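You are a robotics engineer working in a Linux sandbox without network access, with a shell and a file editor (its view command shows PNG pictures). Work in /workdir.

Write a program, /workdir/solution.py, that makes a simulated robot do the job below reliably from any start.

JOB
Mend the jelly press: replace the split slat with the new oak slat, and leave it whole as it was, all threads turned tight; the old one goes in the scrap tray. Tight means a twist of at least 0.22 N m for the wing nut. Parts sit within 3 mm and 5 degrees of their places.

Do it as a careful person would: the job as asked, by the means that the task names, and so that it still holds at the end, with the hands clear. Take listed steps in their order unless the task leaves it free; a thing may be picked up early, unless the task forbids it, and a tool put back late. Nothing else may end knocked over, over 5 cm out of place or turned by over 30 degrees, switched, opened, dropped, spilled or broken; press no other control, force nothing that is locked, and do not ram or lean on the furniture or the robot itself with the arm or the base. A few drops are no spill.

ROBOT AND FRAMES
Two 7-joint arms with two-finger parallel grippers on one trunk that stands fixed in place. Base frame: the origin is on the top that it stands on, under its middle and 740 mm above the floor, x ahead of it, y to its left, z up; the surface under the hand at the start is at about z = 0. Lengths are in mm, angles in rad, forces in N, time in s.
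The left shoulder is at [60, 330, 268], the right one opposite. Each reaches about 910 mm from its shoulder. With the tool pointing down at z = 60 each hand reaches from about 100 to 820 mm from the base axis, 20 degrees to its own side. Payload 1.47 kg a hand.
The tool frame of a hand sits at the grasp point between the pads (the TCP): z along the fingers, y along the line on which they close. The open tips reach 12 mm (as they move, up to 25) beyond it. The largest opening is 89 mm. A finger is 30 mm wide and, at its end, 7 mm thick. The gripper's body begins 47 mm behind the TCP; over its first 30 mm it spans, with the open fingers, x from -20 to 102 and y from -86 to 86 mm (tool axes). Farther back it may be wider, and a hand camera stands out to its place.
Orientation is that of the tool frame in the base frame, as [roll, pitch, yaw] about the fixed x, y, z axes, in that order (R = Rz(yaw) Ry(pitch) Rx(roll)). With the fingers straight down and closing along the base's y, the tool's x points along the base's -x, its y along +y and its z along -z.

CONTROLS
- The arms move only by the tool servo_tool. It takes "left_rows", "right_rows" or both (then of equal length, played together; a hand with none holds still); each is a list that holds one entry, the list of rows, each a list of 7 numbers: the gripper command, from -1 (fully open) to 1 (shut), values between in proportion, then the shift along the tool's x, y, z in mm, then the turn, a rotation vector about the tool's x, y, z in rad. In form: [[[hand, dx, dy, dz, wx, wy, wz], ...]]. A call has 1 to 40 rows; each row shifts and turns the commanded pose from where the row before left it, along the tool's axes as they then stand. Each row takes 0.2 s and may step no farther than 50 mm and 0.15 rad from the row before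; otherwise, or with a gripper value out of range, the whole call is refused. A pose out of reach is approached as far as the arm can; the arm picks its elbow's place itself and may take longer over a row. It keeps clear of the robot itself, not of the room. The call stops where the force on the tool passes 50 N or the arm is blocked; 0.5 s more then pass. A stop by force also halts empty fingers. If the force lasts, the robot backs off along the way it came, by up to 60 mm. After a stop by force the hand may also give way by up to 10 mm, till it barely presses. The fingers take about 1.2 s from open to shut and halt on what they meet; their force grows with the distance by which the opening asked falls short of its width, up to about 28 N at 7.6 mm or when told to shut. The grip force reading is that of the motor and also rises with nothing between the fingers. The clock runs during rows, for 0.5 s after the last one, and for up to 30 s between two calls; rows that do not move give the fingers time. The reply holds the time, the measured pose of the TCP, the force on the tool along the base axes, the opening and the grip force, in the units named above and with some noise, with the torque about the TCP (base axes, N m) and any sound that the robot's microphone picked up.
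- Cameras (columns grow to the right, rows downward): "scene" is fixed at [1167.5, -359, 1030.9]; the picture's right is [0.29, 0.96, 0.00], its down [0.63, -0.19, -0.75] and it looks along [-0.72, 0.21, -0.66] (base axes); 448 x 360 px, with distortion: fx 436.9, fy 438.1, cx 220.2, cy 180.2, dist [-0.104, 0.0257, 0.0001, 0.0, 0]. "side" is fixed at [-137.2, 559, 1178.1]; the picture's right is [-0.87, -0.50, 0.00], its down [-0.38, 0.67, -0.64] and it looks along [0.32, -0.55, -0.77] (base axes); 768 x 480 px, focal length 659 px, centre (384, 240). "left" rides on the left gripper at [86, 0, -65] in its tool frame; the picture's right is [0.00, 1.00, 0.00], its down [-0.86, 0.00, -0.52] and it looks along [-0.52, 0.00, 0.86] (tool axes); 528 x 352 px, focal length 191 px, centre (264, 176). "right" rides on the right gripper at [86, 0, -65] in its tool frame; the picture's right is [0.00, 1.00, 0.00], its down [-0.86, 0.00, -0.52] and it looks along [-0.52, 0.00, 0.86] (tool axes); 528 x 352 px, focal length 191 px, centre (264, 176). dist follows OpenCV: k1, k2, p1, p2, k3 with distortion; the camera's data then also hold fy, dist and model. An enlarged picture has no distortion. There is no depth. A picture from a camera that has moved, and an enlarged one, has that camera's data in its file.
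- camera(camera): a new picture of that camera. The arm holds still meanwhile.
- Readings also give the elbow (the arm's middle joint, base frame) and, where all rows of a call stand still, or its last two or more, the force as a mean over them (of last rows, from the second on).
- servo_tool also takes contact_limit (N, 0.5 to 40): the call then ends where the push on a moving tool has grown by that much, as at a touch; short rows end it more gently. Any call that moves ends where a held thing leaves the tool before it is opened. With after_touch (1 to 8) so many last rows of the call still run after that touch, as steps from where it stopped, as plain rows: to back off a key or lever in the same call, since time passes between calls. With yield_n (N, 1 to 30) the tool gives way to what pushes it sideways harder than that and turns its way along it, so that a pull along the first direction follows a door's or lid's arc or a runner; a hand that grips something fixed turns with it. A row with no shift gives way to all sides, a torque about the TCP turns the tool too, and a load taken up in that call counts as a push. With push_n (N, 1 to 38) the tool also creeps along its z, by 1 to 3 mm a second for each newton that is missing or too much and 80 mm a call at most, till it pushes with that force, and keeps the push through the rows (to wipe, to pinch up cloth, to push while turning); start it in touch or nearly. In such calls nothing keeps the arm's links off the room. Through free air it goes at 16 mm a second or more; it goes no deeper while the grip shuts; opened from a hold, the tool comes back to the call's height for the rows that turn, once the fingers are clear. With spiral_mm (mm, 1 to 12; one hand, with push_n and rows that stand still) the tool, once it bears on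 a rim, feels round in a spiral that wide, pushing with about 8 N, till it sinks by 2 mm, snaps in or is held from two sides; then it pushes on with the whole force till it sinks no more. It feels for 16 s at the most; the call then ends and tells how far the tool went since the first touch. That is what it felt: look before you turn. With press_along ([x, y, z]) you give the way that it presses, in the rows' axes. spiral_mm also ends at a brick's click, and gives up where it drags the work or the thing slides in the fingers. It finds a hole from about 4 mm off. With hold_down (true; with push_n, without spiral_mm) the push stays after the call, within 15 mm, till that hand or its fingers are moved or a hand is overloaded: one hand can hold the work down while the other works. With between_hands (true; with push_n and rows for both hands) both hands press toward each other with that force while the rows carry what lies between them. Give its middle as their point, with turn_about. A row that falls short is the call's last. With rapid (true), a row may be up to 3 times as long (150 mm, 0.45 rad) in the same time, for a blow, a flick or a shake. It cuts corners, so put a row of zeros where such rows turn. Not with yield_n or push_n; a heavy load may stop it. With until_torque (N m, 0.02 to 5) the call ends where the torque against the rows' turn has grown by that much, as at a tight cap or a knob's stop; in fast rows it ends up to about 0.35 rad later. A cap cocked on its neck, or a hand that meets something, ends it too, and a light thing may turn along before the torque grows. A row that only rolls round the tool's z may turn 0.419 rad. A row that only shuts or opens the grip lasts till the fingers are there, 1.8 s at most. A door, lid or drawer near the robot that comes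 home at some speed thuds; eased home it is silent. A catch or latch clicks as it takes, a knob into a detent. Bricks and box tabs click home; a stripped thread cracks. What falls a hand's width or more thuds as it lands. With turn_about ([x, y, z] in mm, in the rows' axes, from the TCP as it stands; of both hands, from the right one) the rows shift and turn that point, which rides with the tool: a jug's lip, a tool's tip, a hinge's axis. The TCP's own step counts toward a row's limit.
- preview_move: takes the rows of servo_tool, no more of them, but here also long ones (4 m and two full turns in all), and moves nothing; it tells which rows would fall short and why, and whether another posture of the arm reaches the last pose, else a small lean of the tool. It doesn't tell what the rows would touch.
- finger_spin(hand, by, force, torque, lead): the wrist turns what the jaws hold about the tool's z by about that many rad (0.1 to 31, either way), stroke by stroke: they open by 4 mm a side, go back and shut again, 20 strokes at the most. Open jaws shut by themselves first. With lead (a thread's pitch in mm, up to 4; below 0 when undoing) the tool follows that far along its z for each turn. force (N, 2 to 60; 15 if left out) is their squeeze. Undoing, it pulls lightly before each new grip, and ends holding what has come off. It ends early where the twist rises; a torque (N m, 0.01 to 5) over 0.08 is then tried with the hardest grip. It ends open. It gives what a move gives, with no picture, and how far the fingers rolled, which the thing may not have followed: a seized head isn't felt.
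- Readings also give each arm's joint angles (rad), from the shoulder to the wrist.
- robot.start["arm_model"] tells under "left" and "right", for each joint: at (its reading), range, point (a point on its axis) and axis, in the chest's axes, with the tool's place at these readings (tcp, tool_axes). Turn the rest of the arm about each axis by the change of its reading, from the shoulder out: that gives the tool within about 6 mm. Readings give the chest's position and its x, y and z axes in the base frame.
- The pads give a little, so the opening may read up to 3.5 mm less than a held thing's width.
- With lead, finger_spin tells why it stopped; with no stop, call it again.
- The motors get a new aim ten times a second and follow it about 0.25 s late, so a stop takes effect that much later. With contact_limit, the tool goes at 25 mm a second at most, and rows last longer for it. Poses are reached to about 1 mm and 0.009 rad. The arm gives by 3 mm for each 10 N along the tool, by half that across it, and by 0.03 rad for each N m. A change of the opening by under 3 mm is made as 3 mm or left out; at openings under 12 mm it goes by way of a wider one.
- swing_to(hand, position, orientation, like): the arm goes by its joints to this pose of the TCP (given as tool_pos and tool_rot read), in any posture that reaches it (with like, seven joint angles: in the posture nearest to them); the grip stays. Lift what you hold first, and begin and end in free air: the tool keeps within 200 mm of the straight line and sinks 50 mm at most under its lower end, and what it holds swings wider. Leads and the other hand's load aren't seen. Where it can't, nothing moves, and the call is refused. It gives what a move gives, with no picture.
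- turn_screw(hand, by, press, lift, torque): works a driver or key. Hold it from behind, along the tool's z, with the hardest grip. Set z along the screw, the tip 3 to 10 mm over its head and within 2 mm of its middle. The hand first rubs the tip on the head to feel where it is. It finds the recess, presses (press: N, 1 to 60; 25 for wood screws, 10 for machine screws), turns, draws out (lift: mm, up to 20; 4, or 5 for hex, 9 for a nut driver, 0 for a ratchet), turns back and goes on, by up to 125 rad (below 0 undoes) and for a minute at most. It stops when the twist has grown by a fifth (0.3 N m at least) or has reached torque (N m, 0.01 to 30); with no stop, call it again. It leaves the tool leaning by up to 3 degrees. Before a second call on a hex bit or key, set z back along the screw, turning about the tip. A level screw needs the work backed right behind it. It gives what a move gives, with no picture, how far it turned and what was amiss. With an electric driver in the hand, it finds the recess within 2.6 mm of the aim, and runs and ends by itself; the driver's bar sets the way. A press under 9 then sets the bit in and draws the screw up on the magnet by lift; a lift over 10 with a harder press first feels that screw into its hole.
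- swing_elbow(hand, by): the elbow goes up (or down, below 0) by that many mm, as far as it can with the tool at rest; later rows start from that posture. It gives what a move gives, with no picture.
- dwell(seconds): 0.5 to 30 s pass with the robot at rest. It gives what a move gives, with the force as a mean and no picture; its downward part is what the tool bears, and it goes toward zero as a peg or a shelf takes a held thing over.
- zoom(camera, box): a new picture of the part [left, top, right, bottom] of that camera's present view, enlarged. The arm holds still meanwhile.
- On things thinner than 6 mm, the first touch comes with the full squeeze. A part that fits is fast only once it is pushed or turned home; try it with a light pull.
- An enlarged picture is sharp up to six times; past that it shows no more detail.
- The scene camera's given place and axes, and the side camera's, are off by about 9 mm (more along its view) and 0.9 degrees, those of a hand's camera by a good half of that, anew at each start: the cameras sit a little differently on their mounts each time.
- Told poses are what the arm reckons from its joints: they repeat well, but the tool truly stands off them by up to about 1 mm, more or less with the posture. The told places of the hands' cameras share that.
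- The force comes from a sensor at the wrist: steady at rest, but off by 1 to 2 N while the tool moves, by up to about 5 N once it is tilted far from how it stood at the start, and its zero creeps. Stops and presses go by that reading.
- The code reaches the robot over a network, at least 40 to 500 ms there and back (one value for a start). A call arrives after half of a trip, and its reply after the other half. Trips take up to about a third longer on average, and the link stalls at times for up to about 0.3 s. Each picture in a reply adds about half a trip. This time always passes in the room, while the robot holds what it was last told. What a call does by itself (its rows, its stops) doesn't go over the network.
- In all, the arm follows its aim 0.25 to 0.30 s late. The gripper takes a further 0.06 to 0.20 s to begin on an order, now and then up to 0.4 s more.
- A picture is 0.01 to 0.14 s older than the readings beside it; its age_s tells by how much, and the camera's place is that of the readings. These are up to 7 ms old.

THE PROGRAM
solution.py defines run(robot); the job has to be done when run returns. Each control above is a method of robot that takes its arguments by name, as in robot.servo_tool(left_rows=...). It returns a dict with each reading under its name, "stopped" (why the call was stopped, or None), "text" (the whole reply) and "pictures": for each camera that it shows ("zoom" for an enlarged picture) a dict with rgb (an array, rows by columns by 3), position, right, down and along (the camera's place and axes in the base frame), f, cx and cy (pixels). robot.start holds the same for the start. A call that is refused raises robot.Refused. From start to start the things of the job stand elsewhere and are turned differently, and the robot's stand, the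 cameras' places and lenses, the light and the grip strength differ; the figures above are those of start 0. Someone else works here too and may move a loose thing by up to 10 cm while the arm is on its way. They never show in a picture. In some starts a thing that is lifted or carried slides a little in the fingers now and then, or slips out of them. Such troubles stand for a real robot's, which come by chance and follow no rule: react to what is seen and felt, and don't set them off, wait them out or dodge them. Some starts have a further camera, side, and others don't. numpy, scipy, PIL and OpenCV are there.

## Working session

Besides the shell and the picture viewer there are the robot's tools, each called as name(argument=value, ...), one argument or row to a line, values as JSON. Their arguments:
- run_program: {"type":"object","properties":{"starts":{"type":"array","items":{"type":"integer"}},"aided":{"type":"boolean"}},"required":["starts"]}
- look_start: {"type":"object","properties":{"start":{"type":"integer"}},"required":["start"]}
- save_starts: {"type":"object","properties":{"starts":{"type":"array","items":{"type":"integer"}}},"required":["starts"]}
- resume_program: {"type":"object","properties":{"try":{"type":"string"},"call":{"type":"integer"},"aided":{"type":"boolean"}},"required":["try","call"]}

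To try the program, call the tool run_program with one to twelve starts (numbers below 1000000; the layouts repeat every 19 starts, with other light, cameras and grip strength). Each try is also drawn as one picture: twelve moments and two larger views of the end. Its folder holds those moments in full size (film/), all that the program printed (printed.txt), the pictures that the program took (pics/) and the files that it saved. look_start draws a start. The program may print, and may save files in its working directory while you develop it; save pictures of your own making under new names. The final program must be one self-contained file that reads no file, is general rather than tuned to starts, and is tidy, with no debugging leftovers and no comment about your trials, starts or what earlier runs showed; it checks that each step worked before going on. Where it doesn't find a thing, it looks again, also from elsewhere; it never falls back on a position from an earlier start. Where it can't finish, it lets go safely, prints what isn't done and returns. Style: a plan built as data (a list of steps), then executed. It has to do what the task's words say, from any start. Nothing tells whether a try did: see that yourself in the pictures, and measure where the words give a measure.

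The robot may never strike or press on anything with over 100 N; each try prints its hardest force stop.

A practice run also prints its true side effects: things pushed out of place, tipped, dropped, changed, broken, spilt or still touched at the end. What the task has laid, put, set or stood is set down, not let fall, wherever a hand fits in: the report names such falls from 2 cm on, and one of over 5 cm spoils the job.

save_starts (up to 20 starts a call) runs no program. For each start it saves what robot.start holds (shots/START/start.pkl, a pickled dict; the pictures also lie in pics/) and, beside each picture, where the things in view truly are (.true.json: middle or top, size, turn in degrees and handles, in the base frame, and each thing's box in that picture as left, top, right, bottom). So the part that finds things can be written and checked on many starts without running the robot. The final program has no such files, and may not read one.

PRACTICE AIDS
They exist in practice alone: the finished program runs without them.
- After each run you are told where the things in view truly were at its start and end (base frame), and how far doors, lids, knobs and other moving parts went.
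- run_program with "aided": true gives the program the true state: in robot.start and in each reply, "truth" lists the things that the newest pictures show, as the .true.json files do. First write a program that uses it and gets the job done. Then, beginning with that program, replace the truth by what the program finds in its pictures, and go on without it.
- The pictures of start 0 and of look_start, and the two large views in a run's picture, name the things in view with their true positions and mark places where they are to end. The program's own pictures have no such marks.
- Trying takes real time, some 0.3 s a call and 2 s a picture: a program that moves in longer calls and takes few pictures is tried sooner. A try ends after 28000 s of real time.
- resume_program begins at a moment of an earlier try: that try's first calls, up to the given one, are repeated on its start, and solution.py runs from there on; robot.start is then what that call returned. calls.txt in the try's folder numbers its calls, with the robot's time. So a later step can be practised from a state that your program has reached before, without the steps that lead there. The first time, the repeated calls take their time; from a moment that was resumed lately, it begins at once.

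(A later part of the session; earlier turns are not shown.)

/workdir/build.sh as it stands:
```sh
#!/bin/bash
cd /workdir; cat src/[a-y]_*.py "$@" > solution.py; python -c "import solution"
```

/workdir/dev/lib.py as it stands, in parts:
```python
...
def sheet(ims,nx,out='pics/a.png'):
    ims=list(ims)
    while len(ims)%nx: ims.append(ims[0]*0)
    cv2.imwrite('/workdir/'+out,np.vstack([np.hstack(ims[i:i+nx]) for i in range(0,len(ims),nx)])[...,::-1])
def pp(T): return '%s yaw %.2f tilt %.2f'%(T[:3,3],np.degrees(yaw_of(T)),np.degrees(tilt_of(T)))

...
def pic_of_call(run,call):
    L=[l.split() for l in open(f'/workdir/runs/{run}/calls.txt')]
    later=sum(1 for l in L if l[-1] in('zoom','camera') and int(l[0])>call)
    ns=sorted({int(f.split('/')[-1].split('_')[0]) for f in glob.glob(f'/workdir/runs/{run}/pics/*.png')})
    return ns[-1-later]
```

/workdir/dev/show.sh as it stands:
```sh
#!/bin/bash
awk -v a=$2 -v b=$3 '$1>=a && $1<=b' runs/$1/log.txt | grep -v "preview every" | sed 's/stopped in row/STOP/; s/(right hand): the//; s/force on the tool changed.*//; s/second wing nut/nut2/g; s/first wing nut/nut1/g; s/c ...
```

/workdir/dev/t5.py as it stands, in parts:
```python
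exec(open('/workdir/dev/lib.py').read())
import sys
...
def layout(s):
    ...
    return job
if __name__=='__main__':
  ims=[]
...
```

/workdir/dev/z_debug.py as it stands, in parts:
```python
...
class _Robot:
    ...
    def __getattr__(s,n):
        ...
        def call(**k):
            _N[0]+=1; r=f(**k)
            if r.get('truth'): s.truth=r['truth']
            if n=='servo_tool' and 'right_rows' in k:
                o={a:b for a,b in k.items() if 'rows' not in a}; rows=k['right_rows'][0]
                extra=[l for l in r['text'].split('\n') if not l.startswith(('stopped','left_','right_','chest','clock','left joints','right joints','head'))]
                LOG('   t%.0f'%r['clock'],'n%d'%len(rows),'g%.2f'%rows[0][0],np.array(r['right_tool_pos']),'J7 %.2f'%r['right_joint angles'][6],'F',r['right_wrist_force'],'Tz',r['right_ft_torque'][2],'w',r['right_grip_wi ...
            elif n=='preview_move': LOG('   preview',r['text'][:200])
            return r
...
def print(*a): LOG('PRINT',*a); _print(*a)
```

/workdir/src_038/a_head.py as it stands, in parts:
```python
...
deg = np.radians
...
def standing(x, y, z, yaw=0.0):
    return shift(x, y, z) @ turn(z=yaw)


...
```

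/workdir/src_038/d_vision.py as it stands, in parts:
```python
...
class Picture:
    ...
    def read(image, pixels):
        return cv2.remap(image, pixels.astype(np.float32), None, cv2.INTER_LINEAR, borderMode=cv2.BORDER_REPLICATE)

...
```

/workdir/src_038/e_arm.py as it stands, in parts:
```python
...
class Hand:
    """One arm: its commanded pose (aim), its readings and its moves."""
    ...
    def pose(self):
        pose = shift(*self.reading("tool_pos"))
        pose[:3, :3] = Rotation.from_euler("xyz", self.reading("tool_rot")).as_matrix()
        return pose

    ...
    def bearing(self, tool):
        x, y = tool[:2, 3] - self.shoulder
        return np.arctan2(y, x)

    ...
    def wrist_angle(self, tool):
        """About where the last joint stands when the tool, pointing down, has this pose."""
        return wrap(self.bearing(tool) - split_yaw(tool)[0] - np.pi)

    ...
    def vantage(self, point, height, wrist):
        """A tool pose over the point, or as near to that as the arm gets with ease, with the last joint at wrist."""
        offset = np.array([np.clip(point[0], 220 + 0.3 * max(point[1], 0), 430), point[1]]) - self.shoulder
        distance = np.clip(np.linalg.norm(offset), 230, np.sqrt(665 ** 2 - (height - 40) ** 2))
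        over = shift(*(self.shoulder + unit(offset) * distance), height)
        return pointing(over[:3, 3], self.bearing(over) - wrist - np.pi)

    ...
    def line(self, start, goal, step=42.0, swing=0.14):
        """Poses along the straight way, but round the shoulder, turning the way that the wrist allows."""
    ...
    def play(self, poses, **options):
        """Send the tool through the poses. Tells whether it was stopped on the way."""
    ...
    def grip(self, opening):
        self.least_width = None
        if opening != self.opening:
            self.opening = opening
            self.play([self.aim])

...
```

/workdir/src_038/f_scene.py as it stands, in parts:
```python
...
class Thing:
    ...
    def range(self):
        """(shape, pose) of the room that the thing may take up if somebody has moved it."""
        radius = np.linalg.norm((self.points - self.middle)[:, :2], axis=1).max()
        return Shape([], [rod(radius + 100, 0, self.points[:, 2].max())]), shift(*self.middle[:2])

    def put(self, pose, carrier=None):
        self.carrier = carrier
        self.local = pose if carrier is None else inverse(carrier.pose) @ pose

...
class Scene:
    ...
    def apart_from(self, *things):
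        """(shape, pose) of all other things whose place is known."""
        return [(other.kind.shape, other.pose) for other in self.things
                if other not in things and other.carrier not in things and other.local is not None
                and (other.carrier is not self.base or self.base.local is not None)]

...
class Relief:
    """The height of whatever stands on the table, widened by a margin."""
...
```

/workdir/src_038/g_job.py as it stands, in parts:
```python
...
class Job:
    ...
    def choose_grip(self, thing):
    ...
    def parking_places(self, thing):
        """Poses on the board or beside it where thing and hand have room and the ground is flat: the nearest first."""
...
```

```bash
cd /workdir; grep -h "joint 1 at" runs/0[23]*/log.txt | cut -c1-250; sed -i "s/'J7 %.2f'%r\['right_joint angles'\]\[6\]/'J',np.array(r['right_joint angles'])/" dev/z_debug.py; grep -n "joint angles" dev/z_debug.py | cut -c1-200
cat > /tmp/exp.py <<'E'

def run(robot):
    np.set_printoptions(precision=2,suppress=True,linewidth=200)
    def show(tag,r):
        print(tag,np.array(r['right_tool_pos']),np.array(r['right_tool_rot']),np.array(r['right_joint angles']),r['right_elbow'],r.get('stopped'),[l for l in r.get('text','').split('\n') if not l.startswith(('stopped','left_','right_','chest','left joints','right joints','head'))])
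    show('start',robot.start)
    h=Hand(robot,'right')
    for by in (50,-50,100):
        try: show('elbow %d'%by,robot.swing_elbow(hand='right',by=by))
        except robot.Refused as e: print('refused',e)
    r=robot.dwell(seconds=0.5); h.reply=r; h.aim=h.pose
    like=[float(h.bearing(h.pose)),0.3,0,1.4,0,1.2,float(h.wrist_angle(h.pose))]
    print(like)
    try: show('swing',robot.swing_to(hand='right',position=r['right_tool_pos'],orientation=r['right_tool_rot'],like=like))
    except robot.Refused as e: print('refused',e)
    h.reply=robot.dwell(seconds=0.5); h.aim=h.pose
    for p in [(300,0,330),(250,-200,330),(200,-450,330),(350,-450,200),(250,-200,200),(300,0,330),(314,169,330)]:
        h.play(h.line(h.aim,h.vantage(p,p[2],0))); show('move',h.reply)
E
./build.sh /tmp/exp.py
```

```text
20:                LOG('   t%.0f'%r['clock'],'n%d'%len(rows),'g%.2f'%rows[0][0],np.array(r['right_tool_pos']),'J',np.array(r['right_joint angles']),'F',r['right_wrist_force'],'Tz',r['right_ft_torque']
```

resume_program(
  try="040_start135",
  call=409,
)

```text
start 135: the program ran to its end; ended at 669 s after 13 calls; force stops 0; side effects: none; picture: runs/041_start135/film.png
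truly, at the start (base frame, mm): jelly press base middle [289.0, -9.0, 109.0], turned -111.0 degrees; oak slat middle [196.0, -220.0, 52.0], turned -94.0 degrees; oak slat middle [245.0, -21.0, 68.0], turned -75.0 degrees; oak slat middle [286.0, -55.0, 68.0], turned -3.0 degrees; oak slat middle [314.0, -48.0, 68.0], turned 33.0 degrees; oak slat middle [332.0, -26.0, 68.0], turned 69.0 degrees; oak slat middle [334.0, 3.0, 68.0], turned 105.0 degrees; oak slat middle [292.0, 37.0, 68.0], turned 177.0 degrees; oak slat middle [264.0, 30.0, 68.0], turned -147.0 degrees; cage hoop middle [289.0, -9.0, 104.0], turned -111.0 degrees; filling collar middle [289.0, -9.0, 123.0], turned -111.0 degrees; press yoke middle [289.0, -9.0, 183.0], turned -111.0 degrees; wing nut middle [321.0, 72.0, 202.0], turned -111.0 degrees; wing nut middle [257.0, -90.0, 202.0], turned -111.0 degrees; split slat middle [246.0, 8.0, 68.0], turned -111.0 degrees; scrap tray inside top [309.0, -231.0, 16.0], turned -12.0 degrees
truly, at the end (base frame, mm): jelly press base middle [288.0, -10.0, 109.0], turned -111.0 degrees; oak slat middle [245.0, 7.0, 68.0], turned 69.0 degrees; oak slat middle [244.0, -21.0, 68.0], turned -75.0 degrees; oak slat middle [259.0, -45.0, 68.0], turned -40.0 degrees; oak slat middle [285.0, -56.0, 68.0], turned -3.0 degrees; oak slat middle [313.0, -48.0, 68.0], turned 33.0 degrees; oak slat middle [331.0, -26.0, 68.0], turned 69.0 degrees; oak slat middle [333.0, 2.0, 68.0], turned 105.0 degrees; oak slat middle [317.0, 26.0, 68.0], turned 141.0 degrees; oak slat middle [291.0, 36.0, 68.0], turned 177.0 degrees; oak slat middle [263.0, 29.0, 68.0], turned -147.0 degrees; cage hoop middle [288.0, -9.0, 105.0], turned -112.0 degrees; filling collar middle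 [333.0, 224.0, 30.0], turned -22.0 degrees; press yoke middle [206.0, 114.0, 70.0], turned -111.0 degrees; wing nut middle [375.0, 149.0, 23.0], turned -128.0 degrees; wing nut middle [256.0, 168.0, 23.0], turned 51.0 degrees
start [314.7 168.2 330.3] [ 2.95 -0.    2.76] [ 3.06 -0.69 -1.5   1.61 -0.76  1.4  -1.18] [249.1, -292.8, 494.9] None ['clock: 644.7']
elbow 50 [313.8 168.8 329.9] [ 2.94 -0.    2.76] [ 3.05 -0.51 -1.64  1.64 -0.56  1.29 -1.3 ] [209.8, -291.1, 522.0] None ['clock: 645.8', 'right hand out of reach, approached as far as the arm can: row 1']
elbow -50 [313.5 168.7 329.5] [ 2.94 -0.    2.76] [ 3.06 -0.69 -1.5   1.62 -0.76  1.39 -1.18] [248.0, -293.0, 495.9] None ['clock: 646.8', 'right hand out of reach, approached as far as the arm can: row 1']
elbow 100 [313.3 168.9 329.6] [ 2.94 -0.    2.76] [ 3.05 -0.51 -1.64  1.64 -0.56  1.29 -1.29] [210.0, -291.2, 522.0] None ['clock: 647.9', 'right hand out of reach, approached as far as the arm can: row 1']
[1.1015532526102567, 0.3, 0, 1.4, 0, 1.2, -1.6572485092689673]
swing [313.  169.  329.3] [ 2.95 -0.    2.76] [ 1.16  0.12 -0.08  1.67  0.03  1.17 -1.68] [98.2, -251.9, 553.1] None ['clock: 652.0']
move [300.   -0.1 329. ] [ 3.14 -0.    0.94] [ 0.96 -0.24 -0.01  2.01 -0.01  1.37  0.  ] [48.9, -347.0, 564.9] None ['clock: 656.6']
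move [ 250.5 -199.3  330.3] [-3.14  0.    0.6 ] [ 0.79 -0.87 -0.11  2.43 -0.09  1.58  0.11] [-69.0, -468.0, 498.1] None ['clock: 659.0']
move [ 244.4 -467.6  329.3] [-3.14  0.   -0.64] [ 0.17 -1.01 -0.44  2.41 -0.37  1.69  0.52] [-156.0, -389.1, 464.2] None ['clock: 661.4']
move [ 350.6 -449.5  199.2] [ 3.14  0.   -0.4 ] [ 0.38 -0.66 -0.69  2.58 -0.45  1.15  0.4 ] [-65.1, -416.1, 523.9] None ['clock: 663.0']
move [ 250.5 -199.8  199.3] [-3.14  0.    0.6 ] [ 0.9  -0.91 -0.26  2.81 -0.22  1.24  0.21] [-54.0, -496.2, 487.0] None ['clock: 666.0']
move [300.2  -0.1 329.2] [-3.14  0.    0.94] [ 1.15 -0.24 -0.18  2.   -0.04  1.38  0.04] [60.0, -353.1, 565.1] None ['clock: 667.8']
move [314.3 169.2 330.2] [3.14 0.01 1.1 ] [ 1.18  0.3  -0.09  1.36  0.03  1.48 -0.02] [117.0, -205.1, 531.9] None ['clock: 669.4']
```

```bash
cd /workdir; awk '{print $4}' runs/039_start117/calls.txt | awk '{if($0==p)c++; else {if(p)printf "%s%s@%d ", substr(p,1,4), (c>1?"x"c:""), s; p=$0;c=1;s=NR}} END{print p,c}' | tr ' ' '\n' | tail -150 | tr '\n' ' '; echo; grep -n "STEP\|PRINT\|TRUE" runs/040_start117/log.txt | head -60 | cut -c1-120
```

```text
zoom@262 serv@263 zoom@264 serv@265 zoom@266 serv@267 zoom@268 serv@269 zoom@270 serv@271 zoom@272 serv@273 zoom@274 serv@275 zoom@276 prev@277 servx2@278 zoom@280 servx5@281 prev@286 serv@287 zoom@288 servx7@289 zoom@296 prev@297 servx3@298 zoom@301 servx4@302 prev@306 serv@307 zoom@308 servx7@309 zoom@316 prev@317 servx3@318 zoom@321 servx7@322 zoom@329 serv@330 zoom@331 serv@332 zoom@333 serv@334 zoom@335 serv@336 zoom@337 serv@338 zoom@339 serv@340 zoom@341 serv@342 zoom@343 servx2@344 zoom@346 serv@347 zoom@348 serv@349 zoom@350 serv@351 zoom@352 serv@353 zoom@354 serv@355 zoom@356 serv@357 zoom@358 serv@359 zoom@360 servx2@361 zoom@363 serv@364 zoom@365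 serv@366 zoom@367 serv@368 zoom@369 serv@370 zoom@371 serv@372 zoom@373 serv@374 zoom@375 serv@376 zoom@377 servx2@378 zoom@380 serv@381 zoom@382 serv@383 zoom@384 serv@385 zoom@386 serv@387 zoom@388 serv@389 zoom@390 serv@391 zoom@392 serv@393 zoom@394 servx2@395 zoom@397 serv@398 zoom@399 serv@400 zoom@401 serv@402 zoom@403 serv@404 zoom@405 serv@406 zoom@407 serv@408 zoom@409 serv@410 zoom@411 servx2@412 zoom@414 serv@415 zoom@416 serv@417 zoom@418 serv@419 zoom@420 serv@421 zoom@422 serv@423 zoom@424 serv@425 zoom@426 serv@427 zoom@428 servx2@429 zoom@431 serv@432 zoom@433 serv@434 zoom@435 serv@436 zoom@437 serv@438 zoom@439 serv@440 zoom@441 serv@442 zoom@443 serv@444 zoom@445 servo_tool 6 
1:   0 === STEP 0 find the press
17:  15       TRUE jelly press base (278.0, 91.0, 109.0) -72.0 0
18:  15       TRUE cage hoop (278.0, 91.0, 104.0) -72.0 0
19:  15       TRUE filling collar (278.0, 91.0, 123.0) -72.0 0
20:  15       TRUE press yoke (278.0, 91.0, 183.0) -72.0 0
21:  15       TRUE wing nut (252.0, 174.0, 202.0) -72.0 0
22:  15       TRUE wing nut (304.0, 8.0, 202.0) -72.0 0
23:  15       TRUE split slat (234.0, 77.0, 68.0) -72.0 0
24:  15 === STEP 1 find the scrap tray
30:  21 === STEP 2 find the new slat
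33:  23 === STEP 3 take off the first wing nut
132: 121       TRUE jelly press base (277.0, 91.0, 109.0) -72.0 0
133: 121       TRUE cage hoop (277.0, 91.0, 104.0) -72.0 0
134: 121       TRUE filling collar (277.0, 91.0, 123.0) -72.0 0
135: 121       TRUE press yoke (277.0, 91.0, 183.0) -72.0 0
136: 121       TRUE wing nut (264.0, -90.0, 23.0) 104.0 0
137: 121 === STEP 4 take off the second wing nut
238: 221       TRUE wing nut (217.0, -44.0, 23.0) 106.0 0
239: 221       TRUE split slat (233.0, 77.0, 68.0) -72.0 0
240: 221 === STEP 5 take off the yoke
262: 242       TRUE press yoke (327.0, -88.0, 70.0) -103.0 0
263: 242 === STEP 6 take off the collar
286: 264       TRUE cage hoop (277.0, 91.0, 105.0) -72.0 0
287: 264       TRUE filling collar (340.0, -415.0, 18.0) -73.0 0
288: 264 === STEP 7 take off the hoop
311: 286       TRUE cage hoop (311.0, 271.0, 21.0) -72.0 0
312: 286       TRUE press yoke (327.0, -58.0, 70.0) -101.0 0
313: 286 === STEP 8 find the split slat
316: 288 === STEP 9 lay the split slat in the scrap tray
347: 316       TRUE split slat (320.0, -219.0, 27.0) -131.0 90
348: 316 === STEP 10 put in the new slat
373: 340 === STEP 11 put the hoop back
398: 364       TRUE cage hoop (277.0, 92.0, 105.0) -72.0 0
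399: 364 === STEP 12 put the collar back
426: 389       TRUE cage hoop (277.0, 92.0, 104.0) -72.0 0
427: 389       TRUE split slat (320.0, -219.0, 27.0) 177.0 90
428: 389 === STEP 13 put the yoke back
435: 394 PRINT yoke: the yoke was not where it had been
486: 441       TRUE press yoke (277.0, 92.0, 183.0) -72.0 0
487: 441       TRUE split slat (320.0, -219.0, 27.0) -166.0 90
488: 441 === STEP 14 screw the second wing nut on tight
602: 554       TRUE jelly press base (277.0, 91.0, 109.0) -73.0 0
603: 554       TRUE filling collar (277.0, 91.0, 123.0) -73.0 0
604: 554       TRUE wing nut (303.0, 8.0, 202.0) 110.0 0
605: 554 === STEP 15 screw the first wing nut on tight
722: 670       TRUE jelly press base (277.0, 90.0, 109.0) -73.0 0
723: 670       TRUE press yoke (277.0, 91.0, 183.0) -73.0 0
724: 670       TRUE wing nut (251.0, 173.0, 202.0) 123.0 0
725: 670       TRUE wing nut (303.0, 7.0, 202.0) 110.0 0
726: 670 === STEP 16 look the press over
729: 672       TRUE split slat (320.0, -219.0, 27.0) -164.0 90
```

```bash
cd /workdir; cat > dev/t10.py <<'E'
exec(open('/workdir/dev/t5.py').read().split("if __name__")[0])
job=layout(3); sc=job.scene
sc.yoke.put(standing(354,-413,0,deg(-116))); sc.collar.put(standing(323,247,12,0)); sc.nuts[0].put(standing(323,-108,12,deg(91))); sc.nuts[1].put(standing(216,-39,12,deg(-58)))
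th=sc.hoop; job.choose_grip(th); job.hand.aim=th.pose@th.grip.pose
print([pp(p) for p in itertools.islice(job.parking_places(th),5)]); print(pp(sc.board.pose))
H=Relief(sc,sc.apart_from(),0).heights[:450,25:775]
im=np.dstack([np.clip(H*2+40*(H>0),0,255)]*3).astype(np.uint8)
for r in (600,665): cv2.circle(im,(int((-330+850)/2-25),int((60+150)/2)),r//2,(0,255,0))
cv2.circle(im,(int((-330+850)/2-25),int((60+150)/2)),125,(0,255,0)); cv2.circle(im,(int((330+850)/2-25),int((60+150)/2)),105,(0,255,0))
sheet([cv2.resize(im[::-1,::-1].copy(),None,fx=1.3,fy=1.3)],1)
E
python dev/t10.py; python - <<'E'
import cv2,numpy as np,glob
fs=[f'/workdir/runs/039_start117/pics/000_{c}.png' for c in ('scene','side')]+sorted(glob.glob('/workdir/runs/039_start117/pics/*_right.png'))[1:5]
ims=[cv2.resize(cv2.imread(f),(600,400)) for f in fs if cv2.imread(f) is not None]
while len(ims)<6: ims.append(ims[0]*0)
cv2.imwrite('/workdir/pics/b.png',np.vstack([np.hstack(ims[:3]),np.hstack(ims[3:6])]))
E
```

```text
[]
[259.55  38.47  -0.  ] yaw -88.24 tilt 0.00
```

View /workdir/pics/a.png

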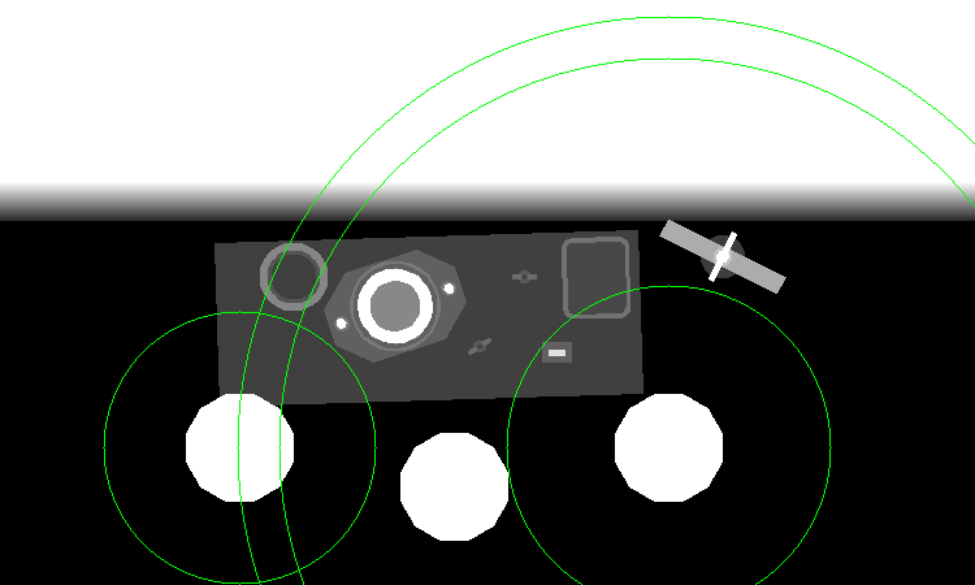

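View /workdir/pics/b.png

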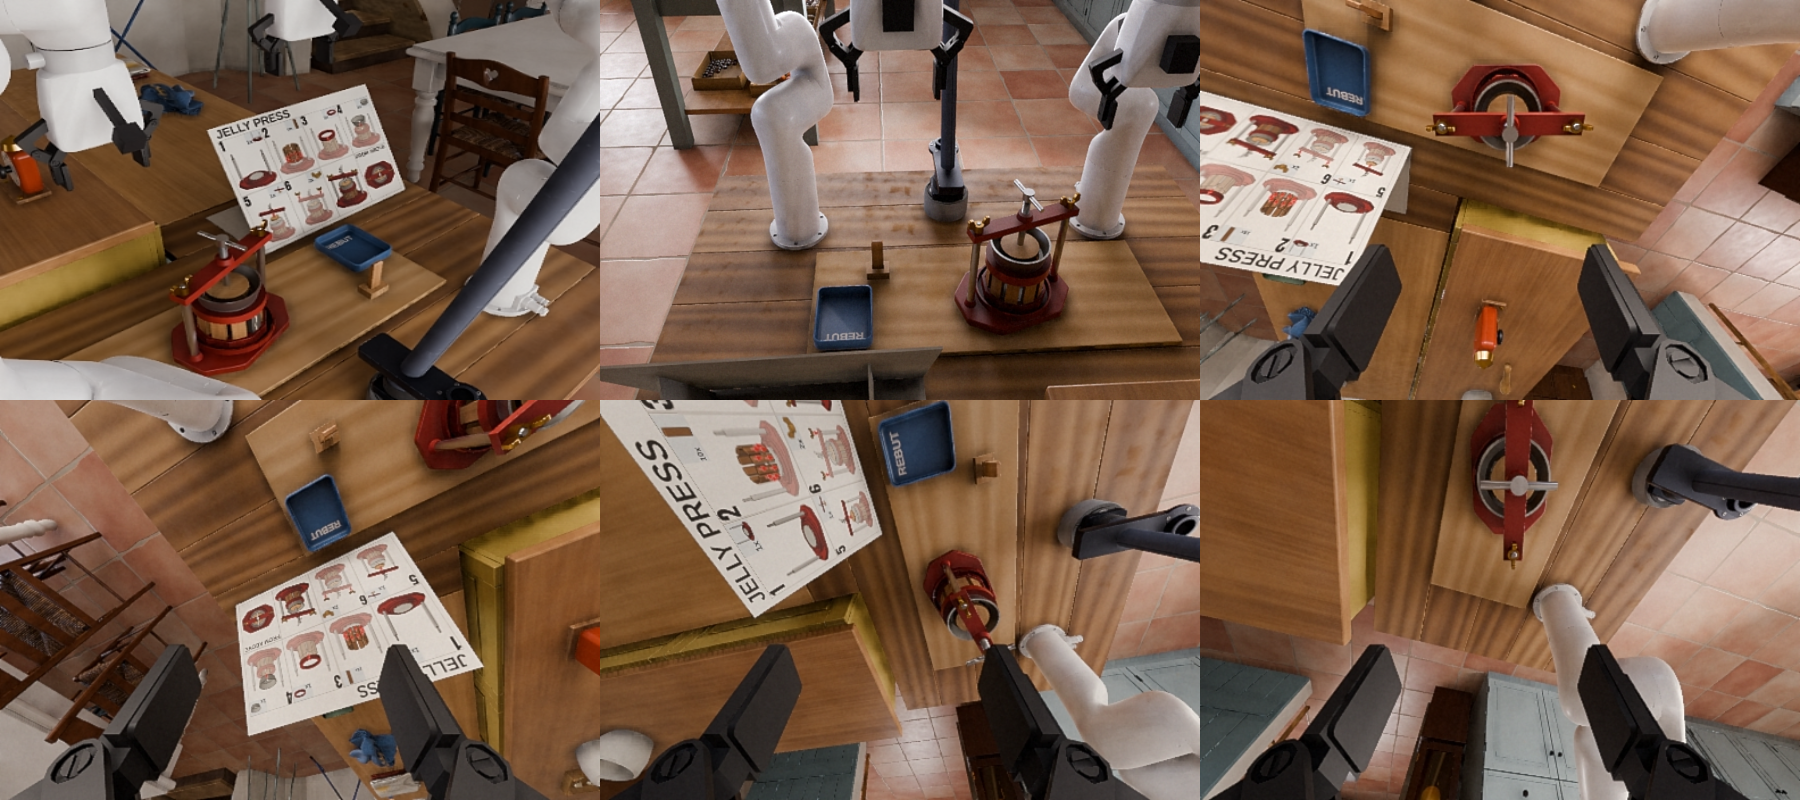

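```bash
cd /workdir; python - <<'E'
import cv2,numpy as np,glob
exec(open('dev/lib.py').read())
def im(run,call):
    n=pic_of_call(run,call); f=glob.glob(f'runs/{run}/pics/{n:03d}_*.png')[0]; i=cv2.resize(cv2.imread(f),(420,280)); cv2.putText(i,f'{run[-3:]} {call}',(4,18),0,.6,(0,255,255),2); return i
def calls(run,a,b): return [int(l.split()[0]) for l in open(f'runs/{run}/calls.txt') if l.split()[-1]=='zoom' and a<=int(l.split()[0])<=b]
A=calls('039_start117',105,275); print(A)
B=calls('039_start114',300,345); print(B)
ims=[im('039_start117',c) for c in A[:12]]+[im('039_start114',c) for c in B[:8]]
while len(ims)%4: ims.append(ims[0]*0)
cv2.imwrite('pics/a.png',np.vstack([np.hstack(ims[i:i+4]) for i in range(0,len(ims),4)]))
E
grep "search_fallen split" runs/040_*/log.txt | cut -c1-150
```

```text
[112, 120, 124, 201, 209, 214, 221, 225, 227, 229, 231, 233, 235, 237, 239, 241, 243, 245, 247, 249, 251, 256, 258, 260, 262, 264, 266, 268, 270, 272, 274]
[303, 310, 311, 321, 323, 327, 329, 331, 333, 335, 337, 339, 341, 343, 345]
runs/040_start114/log.txt: 344 FIT search_fallen split slat 0.74/0.33 285 col 0.96 [ 341.39 -218.14   27.36] y155.55 t90.12 d [-12.75 -73.97   2.64] 4
runs/040_start116/log.txt: 333 FIT search_fallen split slat 0.81/0.61 300 col 0.97 [ 328.8  -201.92   28.01] y146.75 t89.83 d [ 2.09 -1.9   2.02] 2.7s
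runs/040_start117/log.txt: 316 FIT search_fallen split slat 0.65/0.22 285 col 0.92 [ 331.16 -177.36   27.2 ] y13.13 t89.82 d [2.45 8.96 0.37] 2.6s
runs/040_start120/log.txt: 331 FIT search_fallen split slat 0.73/0.41 285 col 0.96 [ 295.31 -333.98   28.03] y-13.57 t90.15 d [-38.22 -65.97   2.59] 2
runs/040_start121/log.txt: 308 FIT search_fallen split slat 0.74/0.44 285 col 0.94 [ 356.8  -331.66   28.64] y129.38 t90.15 d [-43.64 -60.1    3.3 ] 2
runs/040_start122/log.txt: 296 FIT search_fallen split slat 0.62/0.38 227 col 0.97 [ 306.56 -152.67   26.81] y164.87 t90.18 d [-11.47 -77.06  -0.69] 1
runs/040_start123/log.txt: 313 FIT search_fallen split slat 0.69/0.47 296 col 0.96 [ 369.54 -184.03   27.59] y152.73 t90.17 d [-28.24 -72.38   1.84] 2
runs/040_start124/log.txt: 317 FIT search_fallen split slat 0.57/0.46 290 col 1.00 [ 346.45 -315.27   28.63] y-45.60 t90.95 d [1.86 4.92 3.75] 2.9s
runs/040_start135/log.txt: 346 FIT search_fallen split slat 0.51/0.27 214 col 0.87 [ 290.87 -268.16   28.57] y92.50 t98.54 d [-35.22 -69.78   3.97] 2.
runs/040_start136/log.txt: 302 FIT search_fallen split slat 0.70/0.43 285 col 0.96 [ 310.79 -255.78   28.13] y165.05 t90.00 d [-18.57 -72.23   0.79] 2
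runs/040_start154/log.txt: 329 FIT search_fallen split slat 0.78/0.56 285 col 0.99 [ 328.83 -196.51   28.27] y133.55 t89.84 d [2.7  5.52 3.33] 2.4s
runs/040_start155/log.txt: 313 FIT search_fallen split slat 0.70/0.53 285 col 0.99 [ 330.43 -179.49   27.69] y-40.84 t90.11 d [1.27 5.86 1.38] 1.7s
```

View /workdir/pics/a.png

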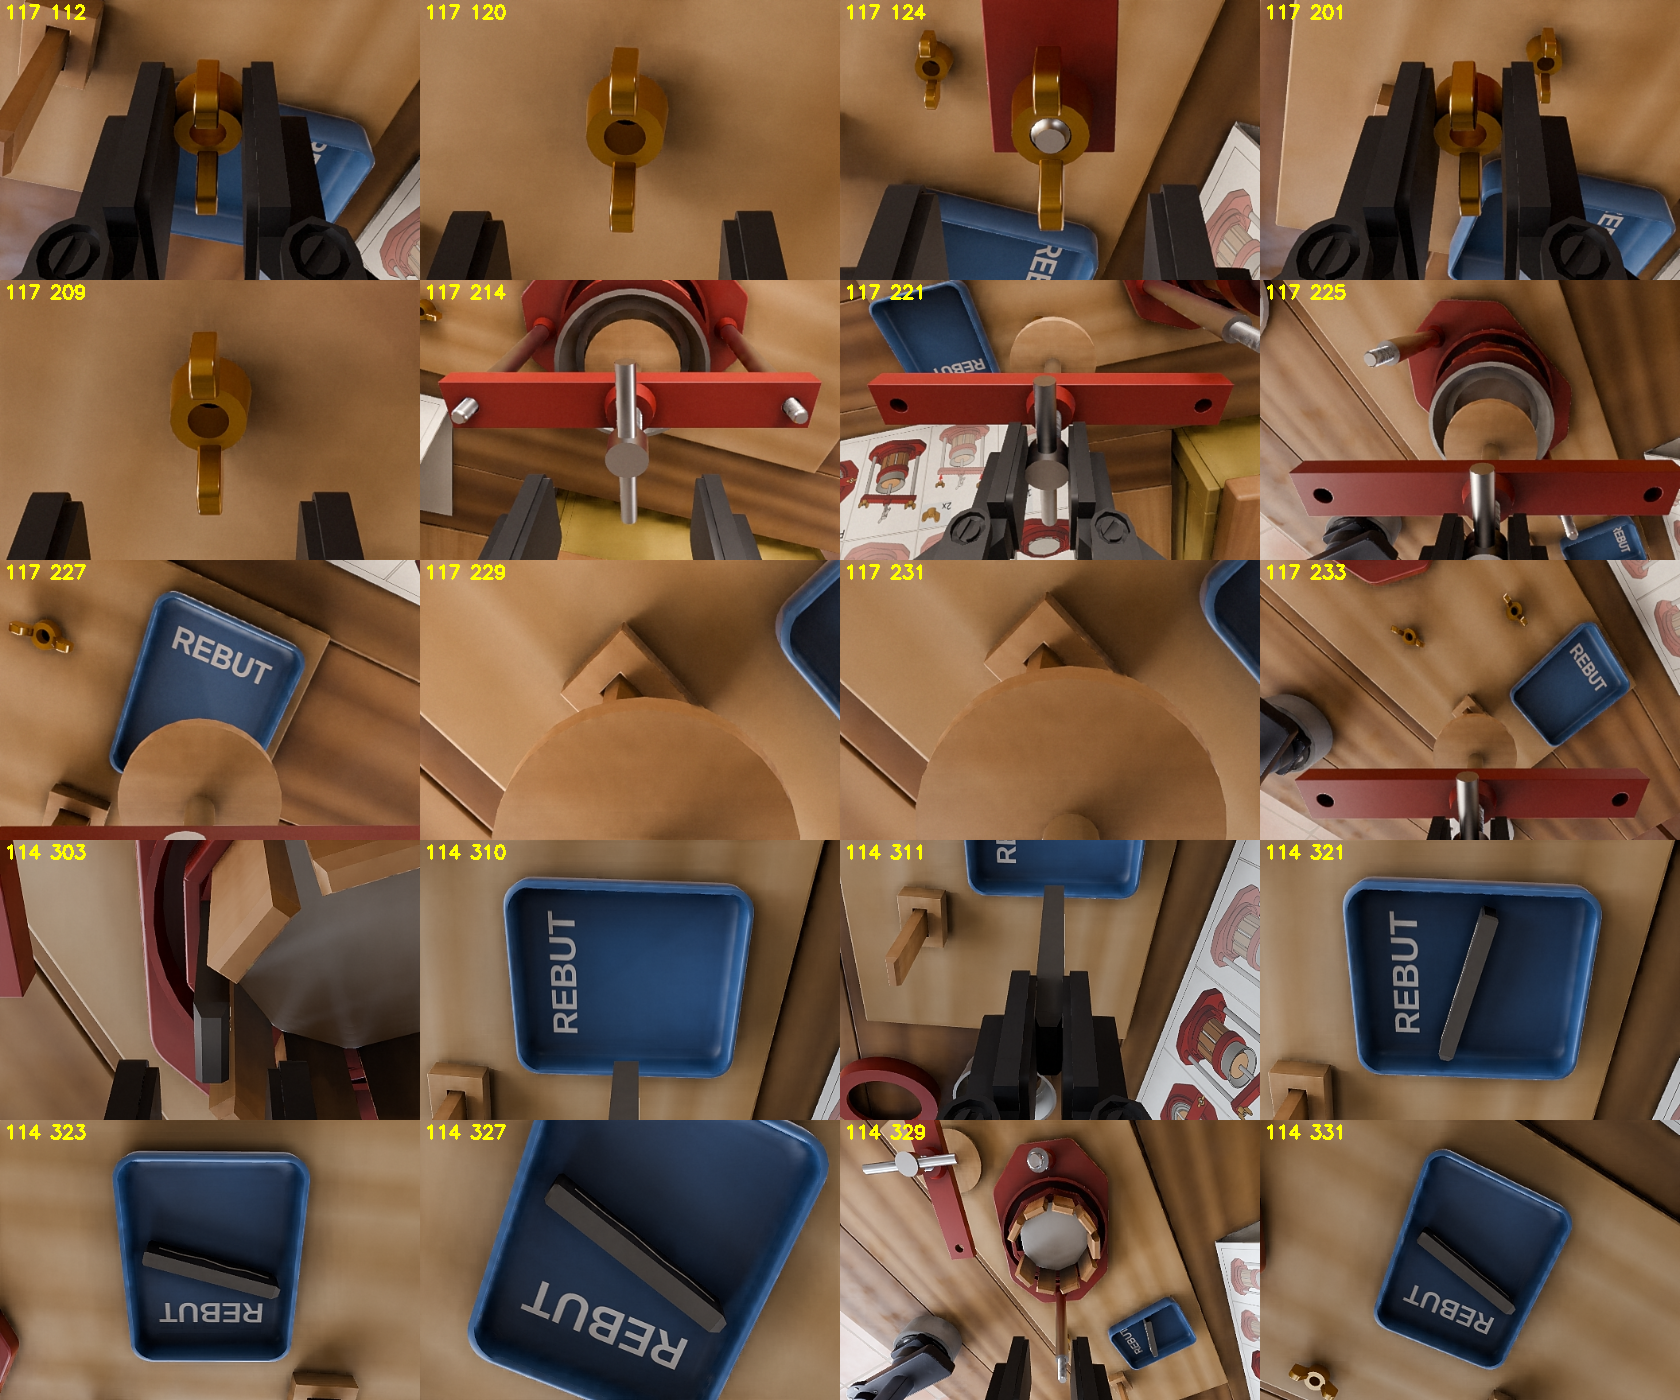

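```bash
cd /workdir; for r in 040_start116 040_start120 040_start121; do echo "#### $r"; for n in $(grep "PRINT" runs/$r/log.txt | awk '{print $1}'); do dev/show.sh $r $((n-2)) $((n+12)) 150 | grep -v "^ *[0-9]* t[0-9]* n[0-9]* g.*w [0-9.]* $" ; done; done
```

```text
#### 040_start116
 552 t862 n9 g0.28 [377. 146.9 39.2] J7 -0.05 F [0.1, 0.4, -0.3] Tz -0.02 w 31.9 {'cl': 5} 
 554 t865 n7 g1.00 [376.9 147.1 65.9] J7 -0.06 F [-0.4, 0.2, -0.6] Tz -0.02 w 0.0 {'cl': 15} STOP 7 held thing left the tool; the commanded pose is no
 554 PRINT nut1: it slipped out of the fingers
 558 FIT fit_near nut1 0.00/0.00 0 [0. 0. 0.] y0.00 t0.00 d [-377. -147.2 -12. ] 0.1s
 558 FIT fit_near nut1 0.79/0.76 155 col 0.69 [381.78 142.41 11.94] y-130.60 t0.03 d [ 4.78 -4.79 -0.06] 0.2s
 560 FIT fit_near press 0.67/0.64 550 col 0.72 [289.29 -9.62 12.14] y-111.29 t0.08 d [-0.15 0.51 0.2 ] 0.2s
 562 FIT fit_near scrap tray 0.70/0.67 432 col 0.88 [ 309.95 -231.59 12.35] y77.68 t0.18 d [-0.06 0.29 -0.04] 0.1s
 564 FIT fit_near slat holder 0.84/0.82 138 col 0.97 [ 195.51 -219.94 12.71] y-93.79 t0.14 d [-0.47 -0.26 0.71] 0.0s

 592 t912 n7 g1.00 [377.7 161.8 68.4] J7 -1.64 F [-0.6, 0.1, -0.1] Tz -0.02 w 4.8 {'cl': 15} STOP 7 held thing left the tool; the commanded pose is no
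 593 t914 n7 g1.00 [377.5 161.4 96.5] J7 -1.62 F [0.0, 0.2, -0.2] Tz -0.02 w 0.0 {'cl': 15} 
 593 PRINT nut1: it slipped out of the fingers
 597 FIT fit_near nut1 0.77/0.74 158 col 0.75 [377. 160.94 12.04] y-130.96 t0.01 d [-0.53 -0.44 0.04] 0.1s
 599 FIT fit_near press 0.69/0.67 572 col 0.72 [289.59 -9.34 12.37] y-111.27 t0.03 d [0.3 0.28 0.23] 0.2s
 601 FIT fit_near scrap tray 0.70/0.66 433 col 0.89 [ 309.95 -231.5 12.17] y77.69 t0.22 d [ 0.01 0.09 -0.18] 0.1s
 603 FIT fit_near slat holder 0.80/0.76 138 col 0.97 [ 195.64 -219.95 12.91] y-93.83 t0.25 d [ 0.13 -0.01 0.19] 0.1s

#### 040_start120
 443 t732 n7 g1.00 [ 333.7 -204.3 67.5] J7 -0.10 F [-0.1, -0.4, 0.1] Tz 0.0 w 17.2 {'cl': 15} 
 445 t734 n12 g1.00 [ 303.3 -190.7 220.6] J7 -0.41 F [0.1, -0.3, 0.0] Tz 0.0 w 0.0 STOP 6 held thing left the tool; the commanded pose is now the ['he
 445 PRINT nut2: it slipped out of the fingers
 449 FIT fit_near nut2 0.00/0.00 0 [0. 0. 0.] y0.00 t0.00 d [-303.45 190.6 -12. ] 0.1s
 449 FIT fit_near nut2 0.00/0.00 0 [0. 0. 0.] y0.00 t0.00 d [-303.45 190.6 -12. ] 0.2s
 453 NOW wing nut [358.0, 0.0, 23.0] 104.0 0
 453 NOW wing nut [329.0, -203.0, 23.0] 77.0 0
 453 mid [ 327.91 -203.84 23.1 ]
 453 FIT search_fallen nut2 0.55/0.47 354 col 0.74 [ 328.12 -203.57 12.11] y77.78 t1.76 d [ 24.67 -12.98 0.11] 3.0s
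 457 NOW wing nut [358.0, 0.0, 23.0] 104.0 0
 457 NOW wing nut [329.0, -203.0, 23.0] 77.0 0
 457 mid [ 328.12 -203.44 22.54]
 457 FIT search_fallen nut2 0.85/0.79 357 col 0.81 [ 328.23 -203.47 11.54] y77.66 t0.56 d [ 24.78 -12.88 -0.46] 3.5s

#### 040_start121
 547 t897 n7 g1.00 [179.5 -2.4 55.1] J7 -0.73 F [0.5, -0.5, -0.1] Tz 0.0 w 17.2 {'cl': 15} 
 549 t899 n13 g1.00 [280.4 99.7 203.8] J7 -1.18 F [0.3, -0.5, 0.4] Tz 0.01 w 0.0 STOP 8 held thing left the tool; the commanded pose is now the ['hear
 549 PRINT nut1: it slipped out of the fingers
 553 FIT fit_near nut1 0.00/0.00 0 [0. 0. 0.] y0.00 t0.00 d [-280.6 -99.33 -12. ] 0.1s
 553 FIT fit_near nut1 0.00/0.00 0 [0. 0. 0.] y0.00 t0.00 d [-280.6 -99.33 -12. ] 0.2s
 557 NOW wing nut [251.0, 73.0, 23.0] 126.0 0
 557 NOW wing nut [391.0, 4.0, 202.0] -75.0 0
 557 mid [252.27 71.64 23.13]
 557 FIT search_fallen nut1 0.57/0.53 350 col 0.70 [252.53 71.5 12.13] y-52.79 t1.58 d [-28.06 -27.84 0.13] 3.2s
 561 NOW wing nut [251.0, 73.0, 23.0] 126.0 0
 561 NOW wing nut [391.0, 4.0, 202.0] -75.0 0
 561 mid [252.01 71.78 23. ]
 561 FIT search_fallen nut1 0.84/0.77 355 col 0.84 [252.08 71.75 12. ] y-53.76 t0.40 d [-28.51 -27.59 0. ] 4.0s

 575 t969 n7 g1.00 [251.7 72.1 67.2] J7 -0.96 F [0.5, -0.6, 0.0] Tz 0.0 w 17.2 {'cl': 15} 
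 577 t972 n12 g1.00 [331.4 150.7 251.1] J7 -1.38 F [0.6, -0.6, 0.1] Tz 0.0 w 0.0 STOP 10 held thing left the tool; the commanded pose is now th ['hear
 577 PRINT nut1: it slipped out of the fingers
 581 FIT fit_near nut1 0.00/0.00 0 [0. 0. 0.] y0.00 t0.00 d [-331.39 -150.59 -12. ] 0.1s
 581 FIT fit_near nut1 0.00/0.00 0 [0. 0. 0.] y0.00 t0.00 d [-331.39 -150.59 -12. ] 0.2s
 585 NOW wing nut [261.0, 108.0, 20.0] 115.0 95
 585 NOW wing nut [391.0, 4.0, 202.0] -75.0 0
 585 mid [263.55 106.82 20.82]
 585 FIT search_fallen nut1 0.66/0.60 312 col 0.77 [253.71 101.92 20.43] y116.66 t87.97 d [-77.69 -48.67 8.43] 2.7s
 589 NOW wing nut [261.0, 108.0, 20.0] 115.0 95
 589 NOW wing nut [391.0, 4.0, 202.0] -75.0 0
 589 mid [262.24 106.88 20.42]
 589 FIT search_fallen nut1 0.83/0.79 357 col 0.70 [252.42 102.02 21.34] y115.15 t94.82 d [-78.98 -48.58 9.34] 4.0s
```

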